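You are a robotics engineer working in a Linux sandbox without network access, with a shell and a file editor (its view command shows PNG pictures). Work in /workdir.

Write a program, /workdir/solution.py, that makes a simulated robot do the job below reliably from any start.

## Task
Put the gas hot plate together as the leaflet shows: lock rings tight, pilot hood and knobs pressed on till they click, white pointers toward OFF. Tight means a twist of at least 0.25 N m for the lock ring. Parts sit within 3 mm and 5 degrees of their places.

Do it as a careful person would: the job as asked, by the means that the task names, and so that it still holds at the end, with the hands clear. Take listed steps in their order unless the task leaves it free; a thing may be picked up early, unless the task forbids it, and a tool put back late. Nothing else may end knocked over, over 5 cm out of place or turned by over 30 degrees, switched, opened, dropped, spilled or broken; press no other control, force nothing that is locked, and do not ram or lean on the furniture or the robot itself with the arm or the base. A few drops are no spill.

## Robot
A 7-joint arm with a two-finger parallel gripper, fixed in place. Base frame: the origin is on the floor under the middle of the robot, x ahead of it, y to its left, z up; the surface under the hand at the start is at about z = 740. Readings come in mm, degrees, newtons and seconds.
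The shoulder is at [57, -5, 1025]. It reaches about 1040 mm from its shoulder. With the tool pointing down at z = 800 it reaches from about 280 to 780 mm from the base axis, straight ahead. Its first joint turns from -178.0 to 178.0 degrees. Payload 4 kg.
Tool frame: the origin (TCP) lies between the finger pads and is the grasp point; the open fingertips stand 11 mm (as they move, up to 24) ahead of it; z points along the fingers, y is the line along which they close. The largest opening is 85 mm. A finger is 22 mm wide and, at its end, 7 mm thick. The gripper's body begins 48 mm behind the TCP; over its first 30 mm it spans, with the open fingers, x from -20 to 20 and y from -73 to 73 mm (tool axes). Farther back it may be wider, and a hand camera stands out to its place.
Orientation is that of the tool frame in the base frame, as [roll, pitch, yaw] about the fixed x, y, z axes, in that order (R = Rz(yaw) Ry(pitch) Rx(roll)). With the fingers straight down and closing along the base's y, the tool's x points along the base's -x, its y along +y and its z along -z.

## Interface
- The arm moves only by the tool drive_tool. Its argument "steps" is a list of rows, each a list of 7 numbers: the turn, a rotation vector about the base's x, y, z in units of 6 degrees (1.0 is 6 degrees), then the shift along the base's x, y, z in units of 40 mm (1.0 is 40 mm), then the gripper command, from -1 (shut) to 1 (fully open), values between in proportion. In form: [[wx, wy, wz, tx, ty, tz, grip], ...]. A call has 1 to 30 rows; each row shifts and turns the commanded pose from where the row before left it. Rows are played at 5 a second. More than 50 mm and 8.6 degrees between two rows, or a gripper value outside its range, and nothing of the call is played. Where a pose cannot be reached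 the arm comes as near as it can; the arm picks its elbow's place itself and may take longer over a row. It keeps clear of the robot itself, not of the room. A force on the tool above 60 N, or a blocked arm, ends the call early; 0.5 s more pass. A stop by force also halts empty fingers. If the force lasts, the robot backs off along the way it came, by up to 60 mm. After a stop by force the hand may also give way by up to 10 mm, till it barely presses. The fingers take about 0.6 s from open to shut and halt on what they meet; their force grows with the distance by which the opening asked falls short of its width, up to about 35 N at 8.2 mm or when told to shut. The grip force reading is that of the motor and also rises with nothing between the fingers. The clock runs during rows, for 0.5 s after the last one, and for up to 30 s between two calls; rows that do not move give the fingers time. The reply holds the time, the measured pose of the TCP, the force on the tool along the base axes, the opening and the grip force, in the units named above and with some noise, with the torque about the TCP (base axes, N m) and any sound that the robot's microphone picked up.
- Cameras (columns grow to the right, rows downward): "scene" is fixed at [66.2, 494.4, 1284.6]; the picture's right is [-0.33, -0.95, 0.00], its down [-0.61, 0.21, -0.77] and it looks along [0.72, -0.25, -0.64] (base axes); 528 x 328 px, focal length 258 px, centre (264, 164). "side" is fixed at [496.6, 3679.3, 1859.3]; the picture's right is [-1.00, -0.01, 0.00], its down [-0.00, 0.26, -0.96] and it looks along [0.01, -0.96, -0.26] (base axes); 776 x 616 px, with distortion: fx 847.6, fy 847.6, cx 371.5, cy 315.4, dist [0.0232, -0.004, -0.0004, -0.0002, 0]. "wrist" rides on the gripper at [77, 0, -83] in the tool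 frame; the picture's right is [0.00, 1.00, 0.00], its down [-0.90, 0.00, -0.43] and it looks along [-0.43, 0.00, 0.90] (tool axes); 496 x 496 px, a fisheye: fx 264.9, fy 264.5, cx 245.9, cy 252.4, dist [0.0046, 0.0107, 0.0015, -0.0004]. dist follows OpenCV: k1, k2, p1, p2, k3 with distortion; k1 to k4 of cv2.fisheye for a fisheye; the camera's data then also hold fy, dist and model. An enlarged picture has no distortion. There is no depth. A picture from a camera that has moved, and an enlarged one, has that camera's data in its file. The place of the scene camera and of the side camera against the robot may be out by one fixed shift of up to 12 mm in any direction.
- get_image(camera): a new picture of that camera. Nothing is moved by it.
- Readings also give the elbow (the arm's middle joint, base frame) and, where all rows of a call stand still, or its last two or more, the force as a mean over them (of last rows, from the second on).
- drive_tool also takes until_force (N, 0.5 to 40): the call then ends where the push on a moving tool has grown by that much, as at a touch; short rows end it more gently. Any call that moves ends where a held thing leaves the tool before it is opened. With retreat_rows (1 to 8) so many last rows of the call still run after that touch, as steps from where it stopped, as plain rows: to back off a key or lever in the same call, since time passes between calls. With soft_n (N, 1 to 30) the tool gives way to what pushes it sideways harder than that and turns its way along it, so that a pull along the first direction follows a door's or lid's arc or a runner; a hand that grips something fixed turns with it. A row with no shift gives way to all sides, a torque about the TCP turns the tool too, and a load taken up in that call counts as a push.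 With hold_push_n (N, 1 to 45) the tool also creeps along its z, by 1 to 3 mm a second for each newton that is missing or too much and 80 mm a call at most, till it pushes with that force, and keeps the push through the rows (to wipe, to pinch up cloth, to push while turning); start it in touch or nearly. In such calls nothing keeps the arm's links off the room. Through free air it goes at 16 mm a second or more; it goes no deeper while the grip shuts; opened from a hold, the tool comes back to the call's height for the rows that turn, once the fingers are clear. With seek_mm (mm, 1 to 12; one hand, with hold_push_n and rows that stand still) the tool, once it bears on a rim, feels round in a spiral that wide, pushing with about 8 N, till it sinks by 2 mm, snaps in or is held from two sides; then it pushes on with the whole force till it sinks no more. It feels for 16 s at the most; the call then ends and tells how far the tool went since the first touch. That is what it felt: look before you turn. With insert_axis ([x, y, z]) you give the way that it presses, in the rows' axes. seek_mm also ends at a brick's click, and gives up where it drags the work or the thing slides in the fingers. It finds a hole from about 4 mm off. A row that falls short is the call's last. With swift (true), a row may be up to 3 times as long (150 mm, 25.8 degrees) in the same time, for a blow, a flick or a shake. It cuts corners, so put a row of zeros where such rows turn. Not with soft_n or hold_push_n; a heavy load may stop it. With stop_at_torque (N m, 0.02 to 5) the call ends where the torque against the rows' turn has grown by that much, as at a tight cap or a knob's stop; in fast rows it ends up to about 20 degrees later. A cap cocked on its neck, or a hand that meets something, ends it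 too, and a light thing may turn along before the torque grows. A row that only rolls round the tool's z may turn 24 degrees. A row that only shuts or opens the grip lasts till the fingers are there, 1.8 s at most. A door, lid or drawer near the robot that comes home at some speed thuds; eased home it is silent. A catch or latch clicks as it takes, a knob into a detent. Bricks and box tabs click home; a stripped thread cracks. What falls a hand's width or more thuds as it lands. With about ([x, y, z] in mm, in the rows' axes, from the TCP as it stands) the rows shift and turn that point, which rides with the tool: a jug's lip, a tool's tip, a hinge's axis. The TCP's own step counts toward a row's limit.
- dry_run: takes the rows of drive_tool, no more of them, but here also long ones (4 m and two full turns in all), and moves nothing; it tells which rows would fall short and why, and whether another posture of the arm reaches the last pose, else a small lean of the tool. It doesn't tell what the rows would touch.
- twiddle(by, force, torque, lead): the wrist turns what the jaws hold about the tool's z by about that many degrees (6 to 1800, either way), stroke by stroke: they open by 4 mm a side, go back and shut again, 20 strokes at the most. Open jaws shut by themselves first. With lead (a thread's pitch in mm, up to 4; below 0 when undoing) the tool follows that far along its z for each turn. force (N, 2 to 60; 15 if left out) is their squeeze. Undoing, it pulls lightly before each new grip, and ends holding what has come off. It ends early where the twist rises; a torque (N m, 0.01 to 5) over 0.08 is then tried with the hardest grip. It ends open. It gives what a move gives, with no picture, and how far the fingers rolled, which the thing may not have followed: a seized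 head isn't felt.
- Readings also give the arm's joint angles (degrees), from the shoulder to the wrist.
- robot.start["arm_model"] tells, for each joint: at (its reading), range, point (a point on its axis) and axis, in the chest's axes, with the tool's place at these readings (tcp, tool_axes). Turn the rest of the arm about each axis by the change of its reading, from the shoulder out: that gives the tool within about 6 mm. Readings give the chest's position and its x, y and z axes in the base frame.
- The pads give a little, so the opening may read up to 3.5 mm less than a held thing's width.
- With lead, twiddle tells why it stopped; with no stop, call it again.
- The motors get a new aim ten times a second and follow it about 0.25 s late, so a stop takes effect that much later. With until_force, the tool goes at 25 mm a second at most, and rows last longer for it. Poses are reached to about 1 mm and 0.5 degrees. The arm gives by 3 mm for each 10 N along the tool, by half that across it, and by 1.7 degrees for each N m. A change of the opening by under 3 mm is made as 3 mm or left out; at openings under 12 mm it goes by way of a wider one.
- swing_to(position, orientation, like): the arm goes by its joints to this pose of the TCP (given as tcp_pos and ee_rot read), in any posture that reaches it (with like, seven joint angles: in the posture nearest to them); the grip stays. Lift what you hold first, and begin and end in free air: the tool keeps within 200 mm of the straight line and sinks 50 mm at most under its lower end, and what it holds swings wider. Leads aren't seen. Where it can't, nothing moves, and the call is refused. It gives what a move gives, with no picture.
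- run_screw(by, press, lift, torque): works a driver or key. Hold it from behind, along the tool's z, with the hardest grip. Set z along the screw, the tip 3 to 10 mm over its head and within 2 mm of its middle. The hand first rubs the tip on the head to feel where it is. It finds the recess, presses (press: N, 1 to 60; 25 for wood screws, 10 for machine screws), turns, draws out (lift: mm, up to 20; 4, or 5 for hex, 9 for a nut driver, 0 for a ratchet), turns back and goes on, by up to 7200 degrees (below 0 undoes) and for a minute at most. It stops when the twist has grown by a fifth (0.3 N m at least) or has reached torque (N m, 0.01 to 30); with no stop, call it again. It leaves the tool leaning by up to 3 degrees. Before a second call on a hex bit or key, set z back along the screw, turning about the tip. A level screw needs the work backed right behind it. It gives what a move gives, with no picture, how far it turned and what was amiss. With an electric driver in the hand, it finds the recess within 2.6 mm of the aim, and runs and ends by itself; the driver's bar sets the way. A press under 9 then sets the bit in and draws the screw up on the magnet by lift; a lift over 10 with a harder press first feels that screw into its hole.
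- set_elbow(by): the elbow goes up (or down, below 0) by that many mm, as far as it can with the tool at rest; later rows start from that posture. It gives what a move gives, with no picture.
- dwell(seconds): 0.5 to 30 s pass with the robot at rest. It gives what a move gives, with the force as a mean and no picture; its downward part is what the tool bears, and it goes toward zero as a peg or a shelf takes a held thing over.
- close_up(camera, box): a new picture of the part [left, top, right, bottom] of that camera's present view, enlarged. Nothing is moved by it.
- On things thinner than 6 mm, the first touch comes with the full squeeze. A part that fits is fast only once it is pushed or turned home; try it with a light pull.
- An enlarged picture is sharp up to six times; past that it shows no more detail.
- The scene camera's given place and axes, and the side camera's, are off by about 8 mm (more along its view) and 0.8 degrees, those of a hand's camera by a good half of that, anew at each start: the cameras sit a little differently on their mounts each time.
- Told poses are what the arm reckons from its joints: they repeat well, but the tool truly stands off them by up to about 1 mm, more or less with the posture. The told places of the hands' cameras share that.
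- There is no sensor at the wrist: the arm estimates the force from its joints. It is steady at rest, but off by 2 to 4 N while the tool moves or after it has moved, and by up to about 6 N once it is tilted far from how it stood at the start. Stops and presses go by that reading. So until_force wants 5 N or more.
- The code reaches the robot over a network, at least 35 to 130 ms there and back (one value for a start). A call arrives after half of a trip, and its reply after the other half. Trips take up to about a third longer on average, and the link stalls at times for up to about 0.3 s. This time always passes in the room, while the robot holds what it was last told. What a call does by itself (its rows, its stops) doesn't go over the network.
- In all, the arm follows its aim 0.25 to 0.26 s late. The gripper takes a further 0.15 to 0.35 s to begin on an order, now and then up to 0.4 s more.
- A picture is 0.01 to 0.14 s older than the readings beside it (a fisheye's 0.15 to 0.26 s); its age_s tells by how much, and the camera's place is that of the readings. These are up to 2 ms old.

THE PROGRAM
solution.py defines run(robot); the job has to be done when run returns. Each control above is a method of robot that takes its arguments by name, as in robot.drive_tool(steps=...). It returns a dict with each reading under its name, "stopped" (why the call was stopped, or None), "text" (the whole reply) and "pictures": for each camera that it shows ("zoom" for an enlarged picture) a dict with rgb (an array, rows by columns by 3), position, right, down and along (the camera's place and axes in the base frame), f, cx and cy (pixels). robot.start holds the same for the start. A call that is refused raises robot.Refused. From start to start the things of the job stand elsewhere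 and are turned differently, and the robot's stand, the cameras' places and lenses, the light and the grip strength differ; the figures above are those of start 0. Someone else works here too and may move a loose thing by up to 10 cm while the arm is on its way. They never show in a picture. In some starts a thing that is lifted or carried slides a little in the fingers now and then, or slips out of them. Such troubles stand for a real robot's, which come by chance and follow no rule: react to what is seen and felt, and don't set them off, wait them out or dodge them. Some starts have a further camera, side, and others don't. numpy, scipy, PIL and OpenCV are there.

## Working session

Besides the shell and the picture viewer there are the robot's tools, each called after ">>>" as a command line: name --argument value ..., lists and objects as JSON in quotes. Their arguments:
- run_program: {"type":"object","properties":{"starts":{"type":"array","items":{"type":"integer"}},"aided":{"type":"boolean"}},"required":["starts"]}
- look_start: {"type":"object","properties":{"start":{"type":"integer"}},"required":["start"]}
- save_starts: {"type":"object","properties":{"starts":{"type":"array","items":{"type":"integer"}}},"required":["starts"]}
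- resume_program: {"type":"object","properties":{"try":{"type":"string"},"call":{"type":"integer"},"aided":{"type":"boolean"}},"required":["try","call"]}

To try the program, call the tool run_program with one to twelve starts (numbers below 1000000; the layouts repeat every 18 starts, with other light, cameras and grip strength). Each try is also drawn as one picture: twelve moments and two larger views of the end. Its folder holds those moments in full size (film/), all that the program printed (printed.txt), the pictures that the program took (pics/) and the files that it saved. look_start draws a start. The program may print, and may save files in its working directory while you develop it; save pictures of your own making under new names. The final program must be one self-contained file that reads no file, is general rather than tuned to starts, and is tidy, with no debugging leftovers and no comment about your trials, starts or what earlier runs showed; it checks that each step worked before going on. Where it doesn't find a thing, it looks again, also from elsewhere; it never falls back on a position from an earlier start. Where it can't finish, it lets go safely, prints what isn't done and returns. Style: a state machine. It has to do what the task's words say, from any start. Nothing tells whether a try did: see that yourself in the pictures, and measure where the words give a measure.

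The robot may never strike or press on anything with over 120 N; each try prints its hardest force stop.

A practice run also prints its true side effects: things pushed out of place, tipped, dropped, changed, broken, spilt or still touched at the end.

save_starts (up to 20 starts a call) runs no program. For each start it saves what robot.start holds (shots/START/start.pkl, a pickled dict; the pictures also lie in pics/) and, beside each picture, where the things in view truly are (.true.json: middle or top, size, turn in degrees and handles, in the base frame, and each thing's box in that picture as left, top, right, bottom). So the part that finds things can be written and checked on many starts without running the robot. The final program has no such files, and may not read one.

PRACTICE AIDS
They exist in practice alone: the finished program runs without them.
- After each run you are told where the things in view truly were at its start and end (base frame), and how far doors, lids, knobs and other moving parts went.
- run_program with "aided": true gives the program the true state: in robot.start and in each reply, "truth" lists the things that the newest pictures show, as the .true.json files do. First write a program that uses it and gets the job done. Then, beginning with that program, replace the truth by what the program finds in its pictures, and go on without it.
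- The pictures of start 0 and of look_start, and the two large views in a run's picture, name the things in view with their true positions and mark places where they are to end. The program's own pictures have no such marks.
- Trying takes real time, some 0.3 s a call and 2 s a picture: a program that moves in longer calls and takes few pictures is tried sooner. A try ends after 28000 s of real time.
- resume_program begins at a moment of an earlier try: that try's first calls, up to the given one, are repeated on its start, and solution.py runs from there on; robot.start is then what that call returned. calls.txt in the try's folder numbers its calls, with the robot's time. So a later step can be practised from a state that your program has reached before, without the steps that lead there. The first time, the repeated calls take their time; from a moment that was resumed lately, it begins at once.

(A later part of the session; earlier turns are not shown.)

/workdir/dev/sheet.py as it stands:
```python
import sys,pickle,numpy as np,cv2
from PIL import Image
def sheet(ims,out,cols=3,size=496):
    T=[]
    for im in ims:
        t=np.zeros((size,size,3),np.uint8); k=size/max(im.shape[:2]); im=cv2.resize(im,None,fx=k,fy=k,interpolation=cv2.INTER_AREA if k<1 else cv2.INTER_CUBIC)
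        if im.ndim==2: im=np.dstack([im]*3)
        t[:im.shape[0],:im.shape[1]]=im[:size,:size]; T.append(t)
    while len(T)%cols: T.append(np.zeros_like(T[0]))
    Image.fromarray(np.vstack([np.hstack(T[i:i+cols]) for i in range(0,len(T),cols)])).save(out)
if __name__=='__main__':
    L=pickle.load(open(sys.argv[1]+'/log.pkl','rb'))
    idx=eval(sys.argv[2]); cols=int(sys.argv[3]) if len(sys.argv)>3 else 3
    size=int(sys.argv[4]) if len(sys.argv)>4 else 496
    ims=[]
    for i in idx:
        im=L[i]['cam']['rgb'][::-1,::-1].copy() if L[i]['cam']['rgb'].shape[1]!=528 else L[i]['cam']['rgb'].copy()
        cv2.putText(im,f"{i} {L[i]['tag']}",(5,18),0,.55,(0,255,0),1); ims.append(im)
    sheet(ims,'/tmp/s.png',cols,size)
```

```bash
cd /workdir && ls -la . src dev && wc -l src/* dev/* && cat src/a_geom.py src/b_parts.py
```

```text
.:
total 80
drwxr-xr-x  9 agent agent  4096 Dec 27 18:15 .
drwxr-xr-x 22 root  root   4096 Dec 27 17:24 ..
drwxr-xr-x  2 agent agent  4096 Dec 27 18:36 __pycache__
drwxr-xr-x  2 agent agent  4096 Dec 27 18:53 dev
drwxr-xr-x  2 agent agent  4096 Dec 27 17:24 pics
drwxr-xr-x 21 agent agent  4096 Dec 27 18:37 runs
drwxr-xr-x 20 agent agent  4096 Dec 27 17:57 shots
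-rw-r--r--  1 agent agent 41949 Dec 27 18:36 solution.py
drwxr-xr-x  2 agent agent  4096 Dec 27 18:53 src
drwxr-xr-x  3 agent agent  4096 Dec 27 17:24 start0

dev:
total 96
drwxr-xr-x 2 agent agent 4096 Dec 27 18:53 .
drwxr-xr-x 9 agent agent 4096 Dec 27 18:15 ..
-rw-r--r-- 1 agent agent  698 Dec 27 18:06 ba.pkl
-rw-r--r-- 1 agent agent 2319 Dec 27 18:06 ba.py
-rwxr-xr-x 1 agent agent  165 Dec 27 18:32 build.sh
-rw-r--r-- 1 agent agent 1192 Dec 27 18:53 core.py
-rw-r--r-- 1 agent agent 2000 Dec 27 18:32 dbg.py
-rw-r--r-- 1 agent agent  655 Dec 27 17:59 e1.py
-rw-r--r-- 1 agent agent 1006 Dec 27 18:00 e2.py
-rw-r--r-- 1 agent agent  989 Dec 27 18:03 e3.py
-rw-r--r-- 1 agent agent 1601 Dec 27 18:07 e4.py
-rw-r--r-- 1 agent agent 6130 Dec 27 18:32 e5.py
-rw-r--r-- 1 agent agent 1314 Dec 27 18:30 e6.py
-rw-r--r-- 1 agent agent 7134 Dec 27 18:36 e7.py
-rw-r--r-- 1 agent agent 3770 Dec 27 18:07 meas.py
-rw-r--r-- 1 agent agent 2864 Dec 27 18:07 meas2.py
-rw-r--r-- 1 agent agent 1015 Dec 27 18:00 sheet.py
-rw-r--r-- 1 agent agent  133 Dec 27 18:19 show.py
-rw-r--r-- 1 agent agent 1438 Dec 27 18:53 tfind.py
-rw-r--r-- 1 agent agent 1307 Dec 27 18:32 undef.py
-rw-r--r-- 1 agent agent 6527 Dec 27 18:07 xlib.py

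src:
total 60
drwxr-xr-x 2 agent agent 4096 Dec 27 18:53 .
drwxr-xr-x 9 agent agent 4096 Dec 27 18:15 ..
-rw-r--r-- 1 agent agent 6642 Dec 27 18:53 a_geom.py
-rw-r--r-- 1 agent agent 6967 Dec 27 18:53 b_parts.py
-rw-r--r-- 1 agent agent 7840 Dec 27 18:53 c_vision.py
-rw-r--r-- 1 agent agent 4386 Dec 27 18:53 d_plate.py
-rw-r--r-- 1 agent agent 3924 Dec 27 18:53 e_find.py
-rw-r--r-- 1 agent agent 8569 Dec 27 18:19 f_arm.py
-rw-r--r-- 1 agent agent  747 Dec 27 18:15 g_plan.py
  185 src/a_geom.py
  153 src/b_parts.py
  168 src/c_vision.py
   92 src/d_plate.py
   88 src/e_find.py
  189 src/f_arm.py
   16 src/g_plan.py
    3 dev/ba.pkl
   39 dev/ba.py
    3 dev/build.sh
   30 dev/core.py
   28 dev/dbg.py
   15 dev/e1.py
   12 dev/e2.py
   14 dev/e3.py
   24 dev/e4.py
   70 dev/e5.py
   14 dev/e6.py
   86 dev/e7.py
   58 dev/meas.py
   40 dev/meas2.py
   19 dev/sheet.py
    3 dev/show.py
   22 dev/tfind.py
   17 dev/undef.py
  108 dev/xlib.py
 1496 total
"""Assembles the two-burner gas hot plate in the order of its leaflet.

Lengths are in mm and angles in degrees, in the base frame unless said otherwise.
"""
from copy import copy
from dataclasses import dataclass
from enum import Enum, auto
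from functools import lru_cache
from itertools import combinations

import cv2
import numpy as np
from scipy.optimize import least_squares
from scipy.spatial.transform import Rotation

# ---------------------------------------------------------------- geometry

UP = np.array([0.0, 0.0, 1.0])


def rotation(vector):
    """The matrix of a rotation vector given in degrees."""
    return cv2.Rodrigues(np.radians(np.asarray(vector, float)))[0]


def rot_x(angle):
    return rotation([angle, 0, 0])


def rot_y(angle):
    return rotation([0, angle, 0])


def rot_z(angle):
    return rotation([0, 0, angle])


def turn_vector(matrix):
    return Rotation.from_matrix(matrix).as_rotvec(degrees=True)


def wrap(angle, period=360.0):
    return (angle + period / 2) % period - period / 2


def bearing(vector):
    return float(np.degrees(np.arctan2(vector[1], vector[0])))


def angle_between(a, b):
    return float(np.degrees(np.arctan2(np.linalg.norm(np.cross(a, b)), np.dot(a, b))))


def flat_distance(a, b):
    return float(np.hypot(a[0] - b[0], a[1] - b[1]))


class Pose:
    """A rigid placement; `pose @ x` applies it to another pose or to points."""

    def __init__(self, p=(0.0, 0.0, 0.0), R=None):
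        self.p = np.array(p, float)
        self.R = np.eye(3) if R is None else np.array(R, float)

    def __matmul__(self, other):
        if isinstance(other, Pose):
            return Pose(self.p + self.R @ other.p, self.R @ other.R)
        return np.asarray(other, float) @ self.R.T + self.p

    def inverse(self):
        return Pose(-self.R.T @ self.p, self.R.T)

    def local(self, points):
        return (np.asarray(points, float) - self.p) @ self.R

    def shifted(self, shift):
        return Pose(self.p + shift, self.R)

    def turned(self, matrix, pivot):
        return Pose(pivot + matrix @ (self.p - pivot), matrix @ self.R)

    @property
    def yaw(self):
        return bearing(self.R[:, 0])

    @property
    def tilt(self):
        return angle_between(self.R[:, 2], UP)


def slab(start, way, low, high):
    """Where segments (0 at their start, 1 at their end) enter and leave a slab."""
    way = np.where(np.abs(way) < 1e-9, 1e-9, way)
    first, second = (low - start) / way, (high - start) / way
    return np.minimum(first, second), np.maximum(first, second)


def line_points(a, b, spacing):
    a, b = np.asarray(a, float), np.asarray(b, float)
    length = np.linalg.norm(b - a)
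    count = max(1, int(length / spacing))
    points = a + np.outer((np.arange(count) + 0.5) / count, b - a)
    return points, np.tile((b - a) / length, (count, 1))


class Tube:
    """An upright cylinder, hollow if it has a bore."""

    def __init__(self, radius, bottom, top, bore=0.0, at=(0.0, 0.0)):
        self.radius, self.bottom, self.top, self.bore = radius, bottom, top, bore
        self.at = np.array(at, float)

    def crossed(self, start, way, grow):
        enter, leave = slab(start[:, 2], way[:, 2], self.bottom - grow, self.top + grow)
        enter, leave = np.maximum(enter, 0), np.minimum(leave, 1)
        a, d = start[:, :2] - self.at, way[:, :2]
        closest = np.clip(-(a * d).sum(1) / np.maximum((d * d).sum(1), 1e-9), enter, leave)
        radii = [np.linalg.norm(a + d * t[:, None], axis=1) for t in (closest, enter, leave)]
        return ((enter < leave) & (radii[0] < self.radius + grow)
                & (np.maximum(radii[1], radii[2]) > self.bore - grow if self.bore else True))

    def distance(self, points):
        radial = np.linalg.norm(points[..., :2] - self.at, axis=-1)
        across = radial - self.radius
        if self.bore:
            across = np.maximum(across, self.bore - radial)
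        along = np.maximum(self.bottom - points[..., 2], points[..., 2] - self.top)
        return (np.hypot(np.maximum(across, 0), np.maximum(along, 0))
                + np.minimum(np.maximum(across, along), 0))

    def circle(self, radius, z, spacing):
        a = np.linspace(0, 2 * np.pi, max(12, int(2 * np.pi * radius / spacing)), endpoint=False)
        return (np.c_[self.at + radius * np.c_[np.cos(a), np.sin(a)], np.full(len(a), z)],
                np.c_[-np.sin(a), np.cos(a), 0 * a])

    def edges(self, eye, spacing):
        curves = [self.circle(r, z, spacing) for r in (self.radius, self.bore) if r
                  for z in (self.bottom, self.top)]
        way = eye[:2] - self.at
        if np.linalg.norm(way) > self.radius:
            half = np.arccos(self.radius / np.linalg.norm(way))
            for a in np.radians(bearing(way)) + np.array([-half, half]):
                xy = self.at + self.radius * np.array([np.cos(a), np.sin(a)])
                curves.append(line_points([*xy, self.bottom], [*xy, self.top], spacing))
        return curves

    def skin(self, spacing):
        heights = np.linspace(self.bottom, self.top, 2 + int((self.top - self.bottom) / spacing))
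        return np.vstack([self.circle(self.radius, z, spacing)[0] for z in heights])


class Box:
    """A block given by its ranges along the three axes."""

    def __init__(self, xs, ys, zs):
        self.low, self.high = np.sort(np.array([xs, ys, zs], float), axis=1).T

    def crossed(self, start, way, grow):
        enter, leave = slab(start, way, self.low - grow, self.high + grow)
        return np.maximum(enter.max(1), 0) < np.minimum(leave.min(1), 1)

    def distance(self, points):
        beyond = np.maximum(self.low - points, points - self.high)
        return np.linalg.norm(np.maximum(beyond, 0), axis=-1) + np.minimum(beyond.max(-1), 0)

    def edges(self, eye, spacing):
        corners = np.array([np.where(pick, self.high, self.low) for pick in np.ndindex(2, 2, 2)])
        return [line_points(a, b, spacing) for a, b in combinations(corners, 2) if (a != b).sum() == 1]

    def skin(self, spacing):
        ticks = [np.linspace(a, b, 2 + int((b - a) / spacing)) for a, b in zip(self.low, self.high)]
        points = np.stack(np.meshgrid(*ticks), -1).reshape(-1, 3)
        return points[self.distance(points) > -1e-6]


def crossed(solids, start, end, grow=0.0):
    """Which of the segments from `start` to `end` pass through any of the solids."""
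    start, end = np.broadcast_arrays(start, end)
    return np.any([solid.crossed(start, end - start, grow) for solid in solids], axis=0)


def clearance(solids, points):
    return np.min([solid.distance(points) for solid in solids], axis=0)


# ---------------------------------------------------------------- the hand's shape

def tip_reach(opening):
    """How far the fingertips stand ahead of the TCP."""
    return float(np.interp(opening, [0, 10, 25, 40, 55, 70, 85], [23.8, 24.3, 23.8, 22.3, 19.8, 16.0, 10.8]))


@lru_cache(maxsize=None)
def finger_solids(opening):
    """Pads, links and palm in the tool frame."""
    tip, half = tip_reach(opening), opening / 2
    solids = [Box((-20, 20), (-38, 38), (-90, -48))]
    for side in (-1, 1):
        solids += [Box((-11, 11), side * np.array([half, half + 7]), (tip - 38, tip)),
                   Box((-9, 9), side * np.array([half + 7, half + 13.5]), (tip - 38, tip - 7)),
                   Box((-19, 19), side * np.array([max(half - 2, 0), half + 33]), (tip - 52, tip - 34)),
                   Box((-19, 19), side * np.array([min(half, 12), 58 + opening / 5.5]), (-95, tip - 52))]
    return solids


@lru_cache(maxsize=None)
def hand_points(opening):
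    """Points on the fingers, and on the hand's body with its camera and the wrist."""
    body = [Tube(40, -180, -85), Tube(48, -360, -180), Box((-58, -38), (-19, 19), (-135, -88)),
            Box((62, 98), (-16, 16), (-122, -78)), Box((30, 84), (-48, 48), (-176, -130))]
    links = finger_solids(opening)
    return (np.vstack([solid.skin(6) for solid in links[1:3] + links[5:7]]),
            np.vstack([solid.skin(16) for solid in body + links[:1] + links[3:5] + links[7:]]))


# ---------------------------------------------------------------- the kit

ALL_ROUND = tuple(range(0, 360, 15))


@dataclass(frozen=True)
class Grip:
    """A patch of a part for the pads, which close along y once the part's frame is turned by one of `turns`."""
    width: float
    zs: tuple
    xs: tuple = (0.0, 0.0)
    y: float = 0.0
    turns: tuple = ALL_ROUND
    steady: bool = True       # whether the part can be fitted from this grip


@dataclass(eq=False)
class Kind:
    """A sort of part. Its frame has z up the assembled part and the origin at its lowest point."""
    name: str
    solids: list
    spacing: float = 1.5      # between the edge points that are looked for
    colour: str = "grey"
    level: float = 0.0        # height of the section by which it is known from above
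    grips: tuple = ()
    symmetry: float = 0.0     # the turn that maps it on itself; 0 for any

    def __post_init__(self):
        self.skin = np.vstack([solid.skin(8) for solid in self.solids])
        self.middle = UP * (self.skin[:, 2].min() + self.skin[:, 2].max()) / 2
        self.radius = float(np.abs(self.skin[:, :2]).max())
        self.extent = float(np.linalg.norm(self.skin - self.middle, axis=1).max())
        self.turns = np.arange(0, 360, self.symmetry or 15)
        self.dark = self.colour == "dark"


@dataclass(eq=False)
class Thing:
    """A part at a pose, with the score of its sighting and the doubt about its place."""
    kind: Kind
    pose: Pose
    score: float = 1.0
    doubt: float = 0.0

    @property
    def middle(self):
        return self.pose @ self.kind.middle


def grate_solids():
    solids, whole = [], (-72.75, 72.75)
    for side in (-1, 1):
        bar, prong = (side * 65.25, side * 72.75), (side * 22.7, side * 72.75)
        solids += [Box(whole, bar, (48.1, 56.2)), Box(bar, whole, (48.1, 56.2)),
                   Box(prong, (-3.25, 3.25), (52.3, 62)), Box((-3.25, 3.25), prong, (52.3, 62))]
        solids += [Tube(4.8, 0, 48.1, at=(side * 69, y)) for y in (-69, 69)]
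    return solids


def head_kind(name, radius, spigot):
    return Kind(name, [Tube(radius, 12, 24, bore=8.5), Tube(spigot, 0, 16)], level=15.9,
                grips=(Grip(2 * radius, (11.5, 24)),))


def cap_kind(name, radius):
    return Kind(name, [Tube(radius, 7.2, 14.4), Tube(8, 0, 7.2)], colour="dark", level=11,
                grips=(Grip(2 * radius, (7, 14.4)),))


HOOD = Kind("pilot hood", [Tube(9, 0, 18), Tube(4.4, -0.05, 0), Tube(6, 21.95, 22)], 0.7, level=12,
            grips=(Grip(18, (-1.5, 18)),))
BOWL = Kind("drip bowl", [Tube(60.9, 0, 17, bore=58.2), Tube(60.9, 0, 3, bore=17.6)], 2.5, "dark", 2.9,
            tuple(Grip(2.7, (5, 17), y=side * 59.5) for side in (-1, 1)))
RING = Kind("lock ring", [Tube(24, 0, 12, bore=17.3)], 1.5, "brass", 8, (Grip(48, (2, 12)),))
LARGE_HEAD, SMALL_HEAD = head_kind("large burner head", 28, 12), head_kind("small burner head", 21, 8.5)
LARGE_CAP, SMALL_CAP = cap_kind("large burner cap", 29), cap_kind("small burner cap", 22)
GRATE = Kind("pan grate", grate_solids(), 2.5, "dark", 54,
             tuple(Grip(6.5, (52.5, 62), (side * 24, side * 44), turns=(0, 90, 180, 270)) for side in (-1, 1)), 90)
KNOB = Kind("gas knob", [Tube(18, 0, 13.6), Box((-5.7, 5.7), (-16.3, 16.3), (13, 26.7))], 1.0, "red", 13,
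            (*(Grip(11.5, (14.6, 26.7), (-10, 10), turns=(turn,)) for turn in (90, 270)),
             Grip(36, (2, 13.6), steady=False)), 360)
KNOB_POINTER = np.array([[0, y, 26.7] for y in range(5, 14)], float)
PARTS = (HOOD, BOWL, RING, LARGE_HEAD, SMALL_HEAD, LARGE_CAP, SMALL_CAP, GRATE, KNOB)

# The plate's frame: origin under the pilot pin on the top face, the knobs on the side of -y.
PLATE_HEIGHT = 70.0
BURNER_X = 92.0
STEM_Y = -112.0
HOLE_RADIUS = 5.5
LEG_HOLES = [(x, y) for x in (-69, 69) for y in (-69, 69)]
HOLES = np.array([[side * BURNER_X + x, y, 0] for side in (-1, 1) for x, y in LEG_HOLES])
PLATE_TOP = Kind("top", [Box((-180, 180), (-140, 86), (-1, 0))], 4)
PLATE = Kind("hot plate", [Box((-180, 180), (-140, 86), (-PLATE_HEIGHT, 0)),
                           Box((-180, 180), (86, 102), (-PLATE_HEIGHT, -20))])
PIN = Kind("pilot pin", [Tube(8, 0, 4), Tube(3.5, 4, 17)], 0.7)
LARGE_POST, SMALL_POST = (Kind("burner post", [Tube(17, 0, 22, bore=bore)]) for bore in (12.4, 9.1))
STEM = Kind("valve stem", [Tube(9, 0, 3), Tube(3, 3, 13.5)], 0.7)
SOCKETS = Kind("leg holes", [Tube(HOLE_RADIUS, -0.05, 0, at=at) for at in LEG_HOLES], 1.0, symmetry=90)


@dataclass(frozen=True)
class Step:
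    """A part and where it goes: onto a socket at `place`, which it meets `entry` above its seat."""
    kind: Kind
    socket: Kind
    place: tuple
    seat: float               # above the socket's origin
    entry: float
    clicks: bool = False


def leaflet_steps():
    """The large burner is the left one as seen from the knobs."""
    burners = (-BURNER_X, LARGE_POST, LARGE_HEAD, LARGE_CAP), (BURNER_X, SMALL_POST, SMALL_HEAD, SMALL_CAP)
    return [Step(HOOD, PIN, (0, 0, 0), 4, 13, clicks=True),
            *(Step(BOWL, post, (x, 0, 0), 0, 22) for x, post, _, _ in burners),
            *(Step(RING, post, (x, 0, 0), 3, 19) for x, post, _, _ in burners),
            *(Step(head, post, (x, 0, 0), 10, 12) for x, post, head, _ in burners),
            *(Step(cap, head, (x, 0, 10), 17, 7) for x, _, head, cap in burners),
            *(Step(GRATE, SOCKETS, (x, 0, 0), -8, 8) for x, *_ in burners),
            *(Step(KNOB, STEM, (x, STEM_Y, 0), 3.5, 10, clicks=True) for x, *_ in burners)]
```

```bash
cd /workdir && cat src/c_vision.py src/d_plate.py
```

```text
# ---------------------------------------------------------------- pictures

NOMINAL_MOUNT = Pose([77.0, 0.0, -83.0], rot_y(-25.5) @ rot_z(90))


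class Lens:
    """Projection of a pinhole or fisheye picture; a pixel's centre has whole coordinates."""

    def __init__(self, picture):
        self.focal = np.array([picture["f"], picture.get("fy", picture["f"])], float)
        self.centre = np.array([picture["cx"], picture["cy"]], float) - 0.5
        self.fisheye = np.array(picture["dist"], float) if picture.get("model") == "fisheye" else None

    def stretch(self, angle):
        return 1 + sum(k * angle ** (2 * i + 2) for i, k in enumerate(self.fisheye))

    def project(self, points):
        if self.fisheye is None:
            return self.centre + self.focal * points[..., :2] / np.maximum(points[..., 2:], 1e-3)
        off_axis = np.maximum(np.linalg.norm(points[..., :2], axis=-1, keepdims=True), 1e-9)
        angle = np.arctan2(off_axis, points[..., 2:])
        return self.centre + self.focal * points[..., :2] / off_axis * angle * self.stretch(angle)

    def rays(self, pixels):
        xy = (np.asarray(pixels, float) - self.centre) / self.focal
        size = np.maximum(np.linalg.norm(xy, axis=-1, keepdims=True), 1e-9)
        angle = np.arctan(size)
        if self.fisheye is not None:
            for _ in range(6):
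                angle = size / self.stretch(angle)
        return np.concatenate([xy / size * np.sin(angle), np.cos(angle)], -1)


class View:
    """A picture of the hand's camera with the tool pose and opening at which it was taken."""

    def __init__(self, picture, tool, opening, mount):
        self.rgb = np.asarray(picture["rgb"], np.float32)
        self.lens = Lens(picture)
        self.tool, self.opening, self.camera = tool, opening, tool @ mount
        self.blockers = []

    def behind(self, things):
        """The same view, for what may be hidden by these things."""
        view = copy(self)
        view.blockers = things
        return view

    def project(self, points):
        return self.lens.project(self.camera.local(points))

    def on_plane(self, pixels, height):
        rays = self.lens.rays(pixels) @ self.camera.R.T
        return self.camera.p + rays * (height - self.camera.p[2]) / np.minimum(rays[..., 2:], -1e-3)

    def sample(self, pixels):
        pixels = np.asarray(pixels, np.float32)
        return cv2.remap(self.rgb, pixels[..., 0], pixels[..., 1], cv2.INTER_LINEAR,
                         borderMode=cv2.BORDER_REPLICATE)

    def colours(self, points):
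        return self.sample(self.project(points)[None])[0]

    def sees(self, points, grow=2.0):
        """Which points lie in the picture and are not hidden by the hand or a blocker."""
        pixels = self.project(points)
        inside = np.all((pixels > 3) & (pixels < np.array(self.rgb.shape[1::-1]) - 4), axis=1)
        if self.lens.fisheye is not None:
            inside &= np.linalg.norm(pixels - self.lens.centre, axis=1) < 1.06 * self.lens.focal[0]
        for thing in self.blockers:
            inside &= ~crossed(thing.kind.solids, thing.pose.local(points), thing.pose.local(self.camera.p), -0.3)
        eye = self.tool.local(self.camera.p)
        return inside & ~crossed(finger_solids(round(self.opening)), self.tool.local(points), eye, grow)

    def pixel_size(self, point):
        local = self.camera.local(point)
        return (local[2] if self.lens.fisheye is None else np.linalg.norm(local)) / self.lens.focal[0]


# ---------------------------------------------------------------- fitting shapes to edges

def visible_edges(view, kind, pose):
    """Points and directions, in the kind's frame, of the edges that the view shows.

    For a dark kind only the outline counts; its directions have the background on their left.
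    """
    eye = pose.local(view.camera.p)
    curves = [curve for solid in kind.solids for curve in solid.edges(eye, kind.spacing)]
    points, tangents = (np.vstack(column) for column in zip(*curves))
    keep = ~crossed(kind.solids, points, eye, -0.12) & view.sees(pose @ points)
    points, tangents = points[keep], tangents[keep]
    across = np.cross(tangents, points - eye)
    across /= np.maximum(np.linalg.norm(across, axis=1, keepdims=True), 1e-9)
    if kind.dark and len(points):
        left, right = (np.any([crossed(kind.solids, eye, eye + 3 * (points + side * gap * across - eye))
                               for gap in (0.3, 1.2)], axis=0) for side in (1, -1))
        tangents = np.where(left[:, None], -tangents, tangents)
        points, tangents = points[left != right], tangents[left != right]
    return points, tangents


def edge_profiles(view, kind, points, tangents, reach):
    """Edge strength along the picture's normals through the points, `reach` pixels either way."""
    pixels = view.project(points)
    along = view.project(points + 0.2 * tangents) - pixels
    along /= np.maximum(np.linalg.norm(along, axis=1, keepdims=True), 1e-9)
    normals = along[:, ::-1] * [1, -1]
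    offsets = np.arange(-np.ceil(reach) - 1.25, np.ceil(reach) + 1.3, 0.25)
    line = pixels[:, None] + normals[:, None] * offsets[:, None]
    colours = sum(view.sample(line + step * along[:, None]) for step in (-1.5, -0.5, 0.5, 1.5)) / 4
    colours = cv2.GaussianBlur(colours, (7, 1), 1.5)
    change = colours[:, 10:] - colours[:, :-10]
    if kind.dark:
        strength = np.maximum(change.mean(2), 0) * 100 / (colours[:, 10:].mean(2) + 40)
    else:
        strength = np.linalg.norm(change, axis=2) / np.sqrt(3)
    return pixels, normals, offsets[5:-5], strength


@dataclass
class Fit:
    """A fitted pose, the share of its edges that the picture bears out, and their number."""
    pose: Pose
    support: float
    count: int


def fit_shape(view, kind, guess, spread, reach, axes=np.eye(3), pivot=None):
    """Moves a shape from a guess until its edges lie on those of the picture.

    `spread` is how far it may plausibly shift along and turn about `axes` (six numbers), and
    `reach` how far from the guess its edges are looked for at first.
    """
    pivot = guess @ kind.middle if pivot is None else pivot
    spread = np.maximum(np.asarray(spread, float), 1e-4)
    size = view.pixel_size(pivot)

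    def moved(x):
        return guess.turned(rotation(axes @ x[3:]), pivot).shifted(axes @ x[:3])

    x, fine = np.zeros(6), max(2.0, 0.5 / size)
    for window in np.geomspace(max(reach / size, fine), fine, 6):
        pose = moved(x)
        local, tangents = visible_edges(view, kind, pose)
        if len(local) < 10:
            return Fit(pose, 0.0, 0)
        pixels, normals, offsets, strength = edge_profiles(
            view, kind, pose @ local, tangents @ pose.R.T, window)
        peaks = np.zeros_like(strength)
        peaks[:, 1:-1] = strength[:, 1:-1] * (strength[:, 1:-1] >= np.maximum(strength[:, :-2], strength[:, 2:]))
        best = np.argmax(np.sqrt(peaks) * np.exp(-0.5 * (offsets / window) ** 2), axis=1)
        found = peaks[np.arange(len(best)), best]
        targets = pixels + normals * offsets[best, None]

        def misses(values):
            return ((view.project(moved(values) @ local) - targets) * normals).sum(1) * size

        for _ in range(4):
            miss = misses(x)
            slope = np.column_stack([(misses(x + 0.01 * e) - miss) / 0.01 for e in np.eye(6)])
            weight = np.clip((found - 3) / 15, 0, 1) / (1 + (miss / (0.3 * window * size)) ** 2) ** 2
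            weight = weight / (window * size) ** 2
            x -= np.linalg.solve(slope.T @ (slope * weight[:, None]) + np.diag(spread ** -2),
                                 slope.T @ (miss * weight) + x / spread ** 2)
    borne_out = (np.abs(misses(x)) < 0.6 * fine * size) * np.clip((found - 3) / 6, 0, 1)
    return Fit(moved(x), float(borne_out.mean()), len(local))


# ---------------------------------------------------------------- the plate and the camera's mount

def plan_view(view, centre, half, step):
    """The picture as seen from above on the level of `centre`, and each pixel's place."""
    ticks = np.arange(-half, half + step / 2, step)
    points = centre + np.stack([*np.meshgrid(ticks, ticks), np.zeros((len(ticks),) * 2)], -1)
    return view.sample(view.project(points)), points


def dark_spots(view, centre, half, step):
    """Centres of the round dark spots that are as large as the plate's holes."""
    image, points = plan_view(view, centre, half, step)
    grey = image.mean(2)
    size = int(16 / step) | 1
    ground = cv2.morphologyEx(grey, cv2.MORPH_CLOSE, cv2.getStructuringElement(cv2.MORPH_ELLIPSE, (size, size)))
    darkest = cv2.erode(grey, np.ones((size, size), np.uint8))
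    mask = (grey < (ground + darkest) / 2) & (darkest < 0.62 * ground) & (ground > 55)
    count, labels, stats, _ = cv2.connectedComponentsWithStats(mask.astype(np.uint8))
    spots = []
    for index in range(1, count):
        wide, high, area = stats[index, 2] * step, stats[index, 3] * step, stats[index, 4] * step ** 2
        slack = 1.5 + step
        if max(abs(wide - 2 * HOLE_RADIUS), abs(high - 2 * HOLE_RADIUS)) <= slack and area > 0.68 * wide * high:
            spots.append(points[labels == index].mean(0))
    return np.array(spots).reshape(-1, 3)


def find_plate(view, height):
    """The plate's pose from the pattern of its holes, or None."""
    ahead = view.on_plane(view.lens.centre - [0, 60], height)
    spots = dark_spots(view, ahead, 380, 1.0)
    best, best_count = None, 5
    for a, b in combinations(spots, 2):
        for i, j in combinations(range(len(HOLES)), 2):
            length = np.linalg.norm(HOLES[j] - HOLES[i])
            if length > 100 and abs(np.linalg.norm(b - a) / length - 1) < 0.06:
                turn = rot_z(bearing(b - a) - bearing(HOLES[j] - HOLES[i]))
                pose = Pose((a + b) / 2 - turn @ (HOLES[i] + HOLES[j]) / 2, turn)
                gaps = np.linalg.norm((pose @ HOLES)[:, None] - spots, axis=2).min(1)
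                count = np.sum(1 - gaps[gaps < 9] / 72)
                if count > best_count:
                    best, best_count = pose, count
    return best


def hole_sightings(view, plate, slack):
    """Pairs of a hole (plate frame) and the pixel at which it shows."""
    sightings = []
    for hole in HOLES[view.sees(plate @ HOLES, HOLE_RADIUS)]:
        spots = dark_spots(view, plate @ hole, slack + 10, 0.25)
        if len(spots) == 1 and flat_distance(spots[0], plate @ hole) < slack:
            sightings.append((hole, view.project(spots[0])))
    return sightings


def plate_moved(plate, change):
    return Pose(plate.p + change[:3], rot_z(change[3]) @ plate.R)


def calibrate(views, plate, mount, height):
    """Refines the camera's mount and the plate's pose; `height` is that of its top, as felt."""
    def mount_moved(change):
        return Pose(mount.p + change[:3], rotation(change[3:]) @ mount.R)

    x, sightings, misses = np.zeros(10), [], np.ones(1)
    for slack in (18, 5):
        for view in views:
            view.camera = view.tool @ mount_moved(x[:6])
        sightings = [(view, *seen) for view in views
                     for seen in hole_sightings(view, plate_moved(plate, x[6:]), slack)]
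        if len(sightings) < 20:
            return None

        def residuals(values):
            new_mount, new_plate = mount_moved(values[:6]), plate_moved(plate, values[6:])
            return np.concatenate([view.lens.project((view.tool @ new_mount).local(new_plate @ hole)) - pixel
                                   for view, hole, pixel in sightings] + [np.full(8, new_plate.p[2] - height)])

        result = least_squares(residuals, x, loss="soft_l1", f_scale=0.5)
        x, misses = result.x, result.fun
    return (mount_moved(x[:6]), plate_moved(plate, x[6:])) if np.median(np.abs(misses)) < 0.8 else None


def face_plate(views, plate):
    """Of the two poses that fit the holes, the one whose outline the pictures bear out."""
    def support(pose):
        fits = [fit_shape(view, PLATE_TOP, pose, np.zeros(6), 1.0) for view in views]
        return sum(fit.support * fit.count for fit in fits) / max(1, sum(fit.count for fit in fits))

    return max((plate, plate @ Pose(R=rot_z(180))), key=support)
```

```bash
cd /workdir && cat src/e_find.py src/f_arm.py && cat dev/dbg.py dev/build.sh dev/core.py
```

```text
# ---------------------------------------------------------------- finding the loose parts

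def ramp(values, zero, one):
    return np.clip((values - zero) / (one - zero), 0, 1)


def tint(rgb):
    return np.log((rgb[..., ::2] + 8) / (rgb[..., 1:2] + 8))


def grid(xs, ys, z):
    return np.array([[x, y, z] for x in xs for y in ys], float)


class Palette:
    """Tells colours apart by those of the plate's grey top and of the table around it."""

    def __init__(self, views, plate):
        def colours(points, blockers):
            return np.vstack([view.colours(points)[view.behind(blockers).sees(points)] for view in views])

        top = colours(plate @ grid(range(-170, 171, 20), range(-130, 81, 20), 0), [])
        table = colours(plate @ grid([*range(-330, -200, 10), *range(210, 331, 10)], range(-120, 81, 20),
                                     -PLATE_HEIGHT), [Thing(PLATE, plate)])
        self.grey = np.median(tint(top[top.max(1) <= np.median(top.max(1))]), axis=0)
        self.table = np.median(tint(table), axis=0)
        self.brightness = np.median(table.mean(1))

    def share(self, colour, rgb):
        """How well, from 0 to 1, each pixel has the named colour."""
        tints = tint(rgb)
        if colour == "table":
            return ramp(np.linalg.norm(tints - self.table, axis=-1), 0.2, 0.1)
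        if colour == "red":
            return ramp(tints[..., 0] - self.grey[0], 0.45, 0.65)
        if colour == "brass":
            return ramp(tints[..., 1] - self.grey[1], -0.42, -0.56)
        neutral = ramp(np.linalg.norm(tints - self.grey - [-0.02, 0.05], axis=-1), 0.26, 0.16)
        light = ramp(rgb.mean(-1) / self.brightness, 0.55, 0.8)
        return neutral * (1 - light if colour == "dark" else light)


@lru_cache(maxsize=None)
def section(kind, yaw):
    """Points inside a kind's section at its level, and in a band around it, 2 mm apart."""
    half = 2 * int(kind.extent / 2 + 6)
    ticks = np.arange(-half, half + 1, 2.0)
    points = np.stack([*np.meshgrid(ticks, ticks), np.full((len(ticks),) * 2, kind.level)], -1)
    inside = clearance(kind.solids, points @ rot_z(yaw)) < 0
    away = 2 * cv2.distanceTransform((~inside).astype(np.uint8), cv2.DIST_L2, 3)
    return points, inside, (away > 4) & (away < 11)


def find_parts(view, palette, table):
    """Everything on the table that has the colour and the section of a part."""
    ahead = view.on_plane(view.lens.centre - [0, 50], table)
    found = []
    for kind in PARTS:
        image, places = plan_view(view, ahead + UP * kind.level, min(view.camera.p[2] - table, 400), 2.0)
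        colour = palette.share(kind.colour, image).astype(np.float32)
        yaws = range(0, 90, 5) if kind is GRATE else [0]
        scores = np.array([cv2.filter2D(colour, -1, inside / inside.sum() - band / band.sum())
                           for _, inside, band in (section(kind, yaw) for yaw in yaws)])
        best = scores.max(0)
        for row, column in np.argwhere((best > 0.35) & (best == cv2.dilate(best, np.ones((11, 11))))):
            yaw = yaws[scores[:, row, column].argmax()]
            points, inside, band = section(kind, yaw)
            origin = places[row, column] - UP * kind.level
            ground = palette.share("table", view.colours(origin + points[band])).mean()
            if ground > 0.3 and view.sees(origin + points[inside]).mean() > 0.8:
                score = best[row, column] * min(1.0, 0.4 + ground)
                found.append(Thing(kind, Pose(origin, rot_z(yaw)), float(score), doubt=3.0))
    return found


def overlap(a, b):
    return flat_distance(a.middle, b.middle) < 0.9 * (a.kind.radius + b.kind.radius)


def distinct(things):
    """Of sightings that overlap, the best one."""
    kept = []
    for thing in sorted(things, key=lambda thing: -thing.score):
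        if not any(overlap(thing, other) for other in kept):
            kept.append(thing)
    return kept


# ---------------------------------------------------------------- the arm

OPEN = 85.0
FLIP = np.diag([1.0, -1.0, -1.0])


def tool_axes(yaw, lean=0.0):
    """Fingers down with the camera toward `yaw`, then leaned so that they point that way."""
    return rot_z(yaw) @ rot_y(-lean) @ FLIP


class Trouble(Exception):
    """A step did not go as it should; the state machine looks again."""


class Reach:
    """What the arm can reach with its elbow up."""

    def __init__(self, start):
        model = start["arm_model"]
        chest = Pose(start["chest position"], np.array(start["chest axes"]).T)
        points = chest @ np.array(model["point"])
        self.shoulder = np.array([*points[0, :2], points[1, 2]])
        self.upper = np.linalg.norm(points[3] - points[1])
        self.fore = np.linalg.norm(points[5] - points[3])
        self.hand = np.linalg.norm(chest @ np.array(model["tcp"]) - points[5])
        self.longest = self.upper + self.fore - 4

    def wrist(self, tool):
        return tool.p - self.hand * tool.R[:, 2] - self.shoulder

    def azimuth(self, point):
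        return bearing(point - self.shoulder)

    def point(self, azimuth, radius, height):
        return np.array([*(self.shoulder + rot_z(azimuth) @ [radius, 0, 0])[:2], height])

    def polar(self, tool):
        """The wrist's azimuth and radius, the TCP's height, the lean about two axes, and the roll."""
        wrist = self.wrist(tool)
        axes = rot_z(-bearing(wrist)) @ tool.R
        swing = np.cross(-UP, axes[:, 2])
        lean = swing * angle_between(-UP, axes[:, 2]) / max(np.linalg.norm(swing), 1e-9)
        roll = bearing(rotation(-lean) @ axes[:, 0])
        return np.array([bearing(wrist), np.hypot(*wrist[:2]), tool.p[2], lean[0], lean[1], roll])

    def from_polar(self, values):
        azimuth, radius, height, sideways, inward, roll = values
        axes = rot_z(azimuth) @ rotation([sideways, inward, 0]) @ rot_z(roll) @ FLIP
        return Pose(self.point(azimuth, radius, height) + self.hand * axes[:, 2] * [1, 1, 0], axes)

    def joints(self, tool):
        """Near joint angles for a pose, good enough to choose a posture by."""
        wrist, polar = self.wrist(tool), self.polar(tool)
        span = min(np.linalg.norm(wrist), self.longest)
        bend = np.degrees(np.arccos(np.clip((span ** 2 - self.upper ** 2 - self.fore ** 2)
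                                            / (2 * self.upper * self.fore), -1, 1)))
        lift = angle_between(UP, wrist) - bearing(rot_z(bend) @ [self.fore, 0, 0] + [self.upper, 0, 0])
        return np.array([polar[0], lift, 0, bend, 0, 180 + polar[4] - lift - bend, polar[5]])

    def allows(self, tool, margin=0.0):
        if not 290 < np.linalg.norm(self.wrist(tool)) < self.longest - margin:
            return False
        joints = self.joints(tool)
        return abs(joints[5]) < 108 and abs(joints[6]) < 160 and abs(joints[0]) < 125

    def drawn_in(self, tool, margin=12.0):
        """The pose, moved toward the robot as far as it takes to be within reach."""
        wrist = self.wrist(tool)
        excess = np.hypot(*wrist[:2]) - np.sqrt(max((self.longest - margin) ** 2 - wrist[2] ** 2, 0))
        return tool.shifted(rot_z(bearing(wrist)) @ [-max(excess, 0), 0, 0])


class Arm:
    """The robot's controls in terms of poses. `aim` is the commanded pose, `tool` the measured one."""

    def __init__(self, robot):
        self.robot, self.reply = robot, robot.start
        self.reach = Reach(robot.start)
        self.aim = self.tool
        self.asked = min(OPEN, self.opening)
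        self.mount = NOMINAL_MOUNT
        self.lens = None
        self.heard = ""

    @property
    def tool(self):
        return Pose(self.reply["tcp_pos"], Rotation.from_euler("xyz", self.reply["ee_rot"], degrees=True).as_matrix())

    @property
    def opening(self):
        return float(self.reply["width"])

    def call(self, control, **arguments):
        self.reply = getattr(self.robot, control)(**arguments)
        self.heard += self.reply["text"]
        return self.reply["stopped"]

    def play(self, poses, **options):
        """Drives through the poses; returns why it was stopped, or None."""
        for first in range(0, len(poses), 30):
            rows, before = [], self.aim
            for pose in poses[first:first + 30]:
                row = [*turn_vector(pose.R @ self.aim.R.T) / 6, *(pose.p - self.aim.p) / 40, self.asked / 42.5 - 1]
                rows.append([float(value) for value in row])
                self.aim = pose
            stopped = self.call("drive_tool", steps=rows, **options)
            way = self.aim.p - before.p
            if "hold_push_n" in options or "soft_n" in options or (stopped and "row's line" not in stopped):
                self.aim = self.tool
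            elif stopped:
                share = (self.tool.p - before.p) @ way / max(way @ way, 1e-9)
                self.aim = Pose(before.p + share * way, self.aim.R)
            if stopped:
                return stopped
        return None

    def line(self, goal, step=25.0, **options):
        """A straight move, eased at both ends unless it feels its way."""
        start, turn = self.aim, turn_vector(goal.R @ self.aim.R.T)
        count = int(np.ceil(max(np.linalg.norm(goal.p - start.p) / step, np.linalg.norm(turn) / 5, 1)))
        shares = np.linspace(0, 1, count + 1)[1:] if options or count < 2 else eased(count)
        return self.play([Pose(start.p + s * (goal.p - start.p), rotation(s * turn) @ start.R) for s in shares],
                         **options)

    def move(self, goal, step=25.0):
        stopped = self.line(goal, step)
        if stopped or np.linalg.norm(self.tool.p - goal.p) > 6:
            raise Trouble(f"the arm fell short ({stopped})")

    def swing(self, goal):
        euler = Rotation.from_matrix(goal.R).as_euler("xyz", degrees=True)
        try:
            stopped = self.call("swing_to", position=goal.p.tolist(), orientation=euler.tolist(),
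                                like=self.reach.joints(goal).tolist())
        except self.robot.Refused as refusal:
            raise Trouble(f"no way to a pose ({refusal})")
        self.aim = self.tool if stopped else goal
        if stopped:
            raise Trouble(f"the arm fell short ({stopped})")

    def arc(self, goal):
        """A move through free air around the robot that keeps the last joint off its stops."""
        start, end = self.reach.polar(self.aim), self.reach.polar(goal)
        joints = self.reply["joint angles"]
        if max(abs(joints[2]), abs(joints[4]), abs(joints[6] - start[5])) > 75:
            return self.swing(goal)
        probes = [self.reach.from_polar(start + s * (end - start)) for s in np.linspace(0, 1, 21)]
        pace = max(max(np.linalg.norm(b.p - a.p) / 36, np.linalg.norm(turn_vector(b.R @ a.R.T)) / 7.5)
                   for a, b in zip(probes, probes[1:]))
        path = [self.reach.from_polar(start + s * (end - start)) for s in eased(int(20 * pace) + 1)]
        stopped = self.play([self.reach.drawn_in(pose, 0) for pose in path])
        if stopped and "force" in stopped:
            raise Trouble(f"the arm met something ({stopped})")
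        if stopped or np.linalg.norm(self.tool.p - goal.p) > 6:
            self.swing(goal)

    def grip(self, opening):
        self.asked = float(np.clip(opening, 0, OPEN))
        self.play([self.aim])

    def rest(self, seconds=0.5):
        self.call("dwell", seconds=seconds)

    def picture(self, control, name, **arguments):
        reply = getattr(self.robot, control)(camera="wrist", **arguments)
        return View(reply["pictures"][name], self.tool, self.opening, self.mount)

    def look(self):
        view = self.picture("get_image", "wrist")
        self.lens = view.lens
        return view

    def zoom(self, point, radius):
        """An enlarged picture of a ball around the point."""
        ball = point + radius * np.vstack([np.eye(3), -np.eye(3)]) @ (self.tool @ self.mount).R.T
        pixels = self.lens.project((self.tool @ self.mount).local(ball))
        size = 2 * self.lens.centre.mean()
        low, high = np.clip(pixels.min(0), 0, size - 40), np.clip(pixels.max(0), 40, size - 4)
        high = np.maximum(high, low + 30)
        return self.picture("close_up", "zoom", box=[int(v) for v in (*low, *high)])


def eased(count):
    """Shares of a way in steps of 1 / count at most, which start and end slowly."""
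    speeds = np.r_[1 / 3, 2 / 3, np.ones(max(count - 2, 0)), 2 / 3, 1 / 3]
    return np.cumsum(speeds) / speeds.sum()



# ---- development hooks
import pickle, time
_out=open('out.txt','w'); _log=[]
np.set_printoptions(precision=2,suppress=True,linewidth=200)
def log(*a): print(*a,file=_out,flush=True)
_SKIP=('clock','tcp_pos','ee_rot','ft_force','ft_torque','width','gripper_force','joint angles','elbow','chest position','chest axes',"joints allow a turn about the tool's z of")
_call=Arm.call; _n=[0]; _calls=open('trace.txt','w')
def _dcall(self,control,**a):
    r=_call(self,control,**a); l=self.reply; _n[0]+=1
    opt={k:v for k,v in a.items() if k not in('steps','camera','position','orientation','like')}
    self.line_=' '.join(str(v) for v in (f'#{_n[0]}',control,len(a.get('steps',[])) or '',opt or '',l.get('clock'),l.get('tcp_pos'),l.get('ee_rot'),'F',l.get('ft_force'),'T',l.get('ft_torque'),'w',l.get('width'),l.get('gripper_force'),*[x for x in l['text'].split('\n') if x.split(':')[0] not in _SKIP and 'times; it has' not in x]))
    print(self.line_,'q',l.get('joint angles'),file=_calls,flush=True)
    return r
Arm.call=_dcall
def _dpicture(self,control,name,**a):
    l=getattr(self.robot,control)(camera='wrist',**a); _n[0]+=1
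    print(f'#{_n[0]} {control} pic {len(_log)}',getattr(self,'tag',''),file=_calls,flush=True)
    c=dict(l['pictures'][name]); c['jpg']=cv2.imencode('.png',c.pop('rgb'))[1]; self.truth=l.get('truth')
    with open('log.pkl','ab') as f: pickle.dump(dict(n=_n[0],i=len(_log),tag=getattr(self,'tag',''),cam=c,p=self.tool.p,R=self.tool.R,w=self.opening,mount=(self.mount.p,self.mount.R),truth=l.get('truth')),f)
    _log.append(_n[0])
    return View(l['pictures'][name],self.tool,self.opening,self.mount)
Arm.picture=_dpicture
def P_(p): return f'{p.p} yaw {p.yaw:.1f} tilt {p.tilt:.1f}'
def truth(r,name): return [t for t in r['truth'] if t['name']==name]
def aim_camera(arm,point,dist,axes,pixel=(0,-.25)):
    mount=arm.mount; d=axes@mount.R@np.array([pixel[0],pixel[1],1.]); d/=np.linalg.norm(d)
    return arm.reach.drawn_in(Pose(point-d*dist-axes@mount.p,axes))
#!/bin/bash
cd /workdir; cat src/[a-z]_*.py > solution.py; for f in "$@"; do cat dev/$f >> solution.py; done; python3 -m py_compile solution.py
python3 dev/undef.py
import glob,pickle
for _f in sorted(glob.glob('/workdir/src/[a-h]_*.py')): exec(compile(open(_f).read(),_f,'exec'))
np.set_printoptions(precision=2,suppress=True,linewidth=160)
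from sheet import sheet
def draw(view,kind,pose,im=None,col=(0,255,0)):
    im=np.clip(view.rgb,0,255).astype(np.uint8) if im is None else im
    p,t=visible_edges(view,kind,pose)
    for u in view.project(pose@p): cv2.circle(im,(int(round(u[0])),int(round(u[1]))),0,col,-1)
    return im

def load(run):
    L=[]
    import os
    d=run if os.path.isdir(run) else glob.glob(f'/workdir/runs/{run}*')[0]
    with open(d+'/log.pkl','rb') as f:
        while True:
            try: l=pickle.load(f)
            except EOFError: break
            L.append(l)
    return L
def view_of(l):
    c=dict(l['cam']); c['rgb']=cv2.imdecode(c['jpg'],1)
    return View(c,Pose(l['p'],l['R']),l['w'],Pose(*l['mount']))
def show(run,idx,cols=4,size=400):
    L=load(run); ims=[]
    for i in idx:
        if i>=len(L): break
        im=cv2.imdecode(L[i]['cam']['jpg'],1).copy(); cv2.putText(im,f"{L[i]['i']} {L[i]['tag']}",(5,22),0,.7,(0,255,0),2); ims.append(im)
    sheet(ims,'/tmp/s.png',cols,size)
KN={k.name:k for k in PARTS}
```

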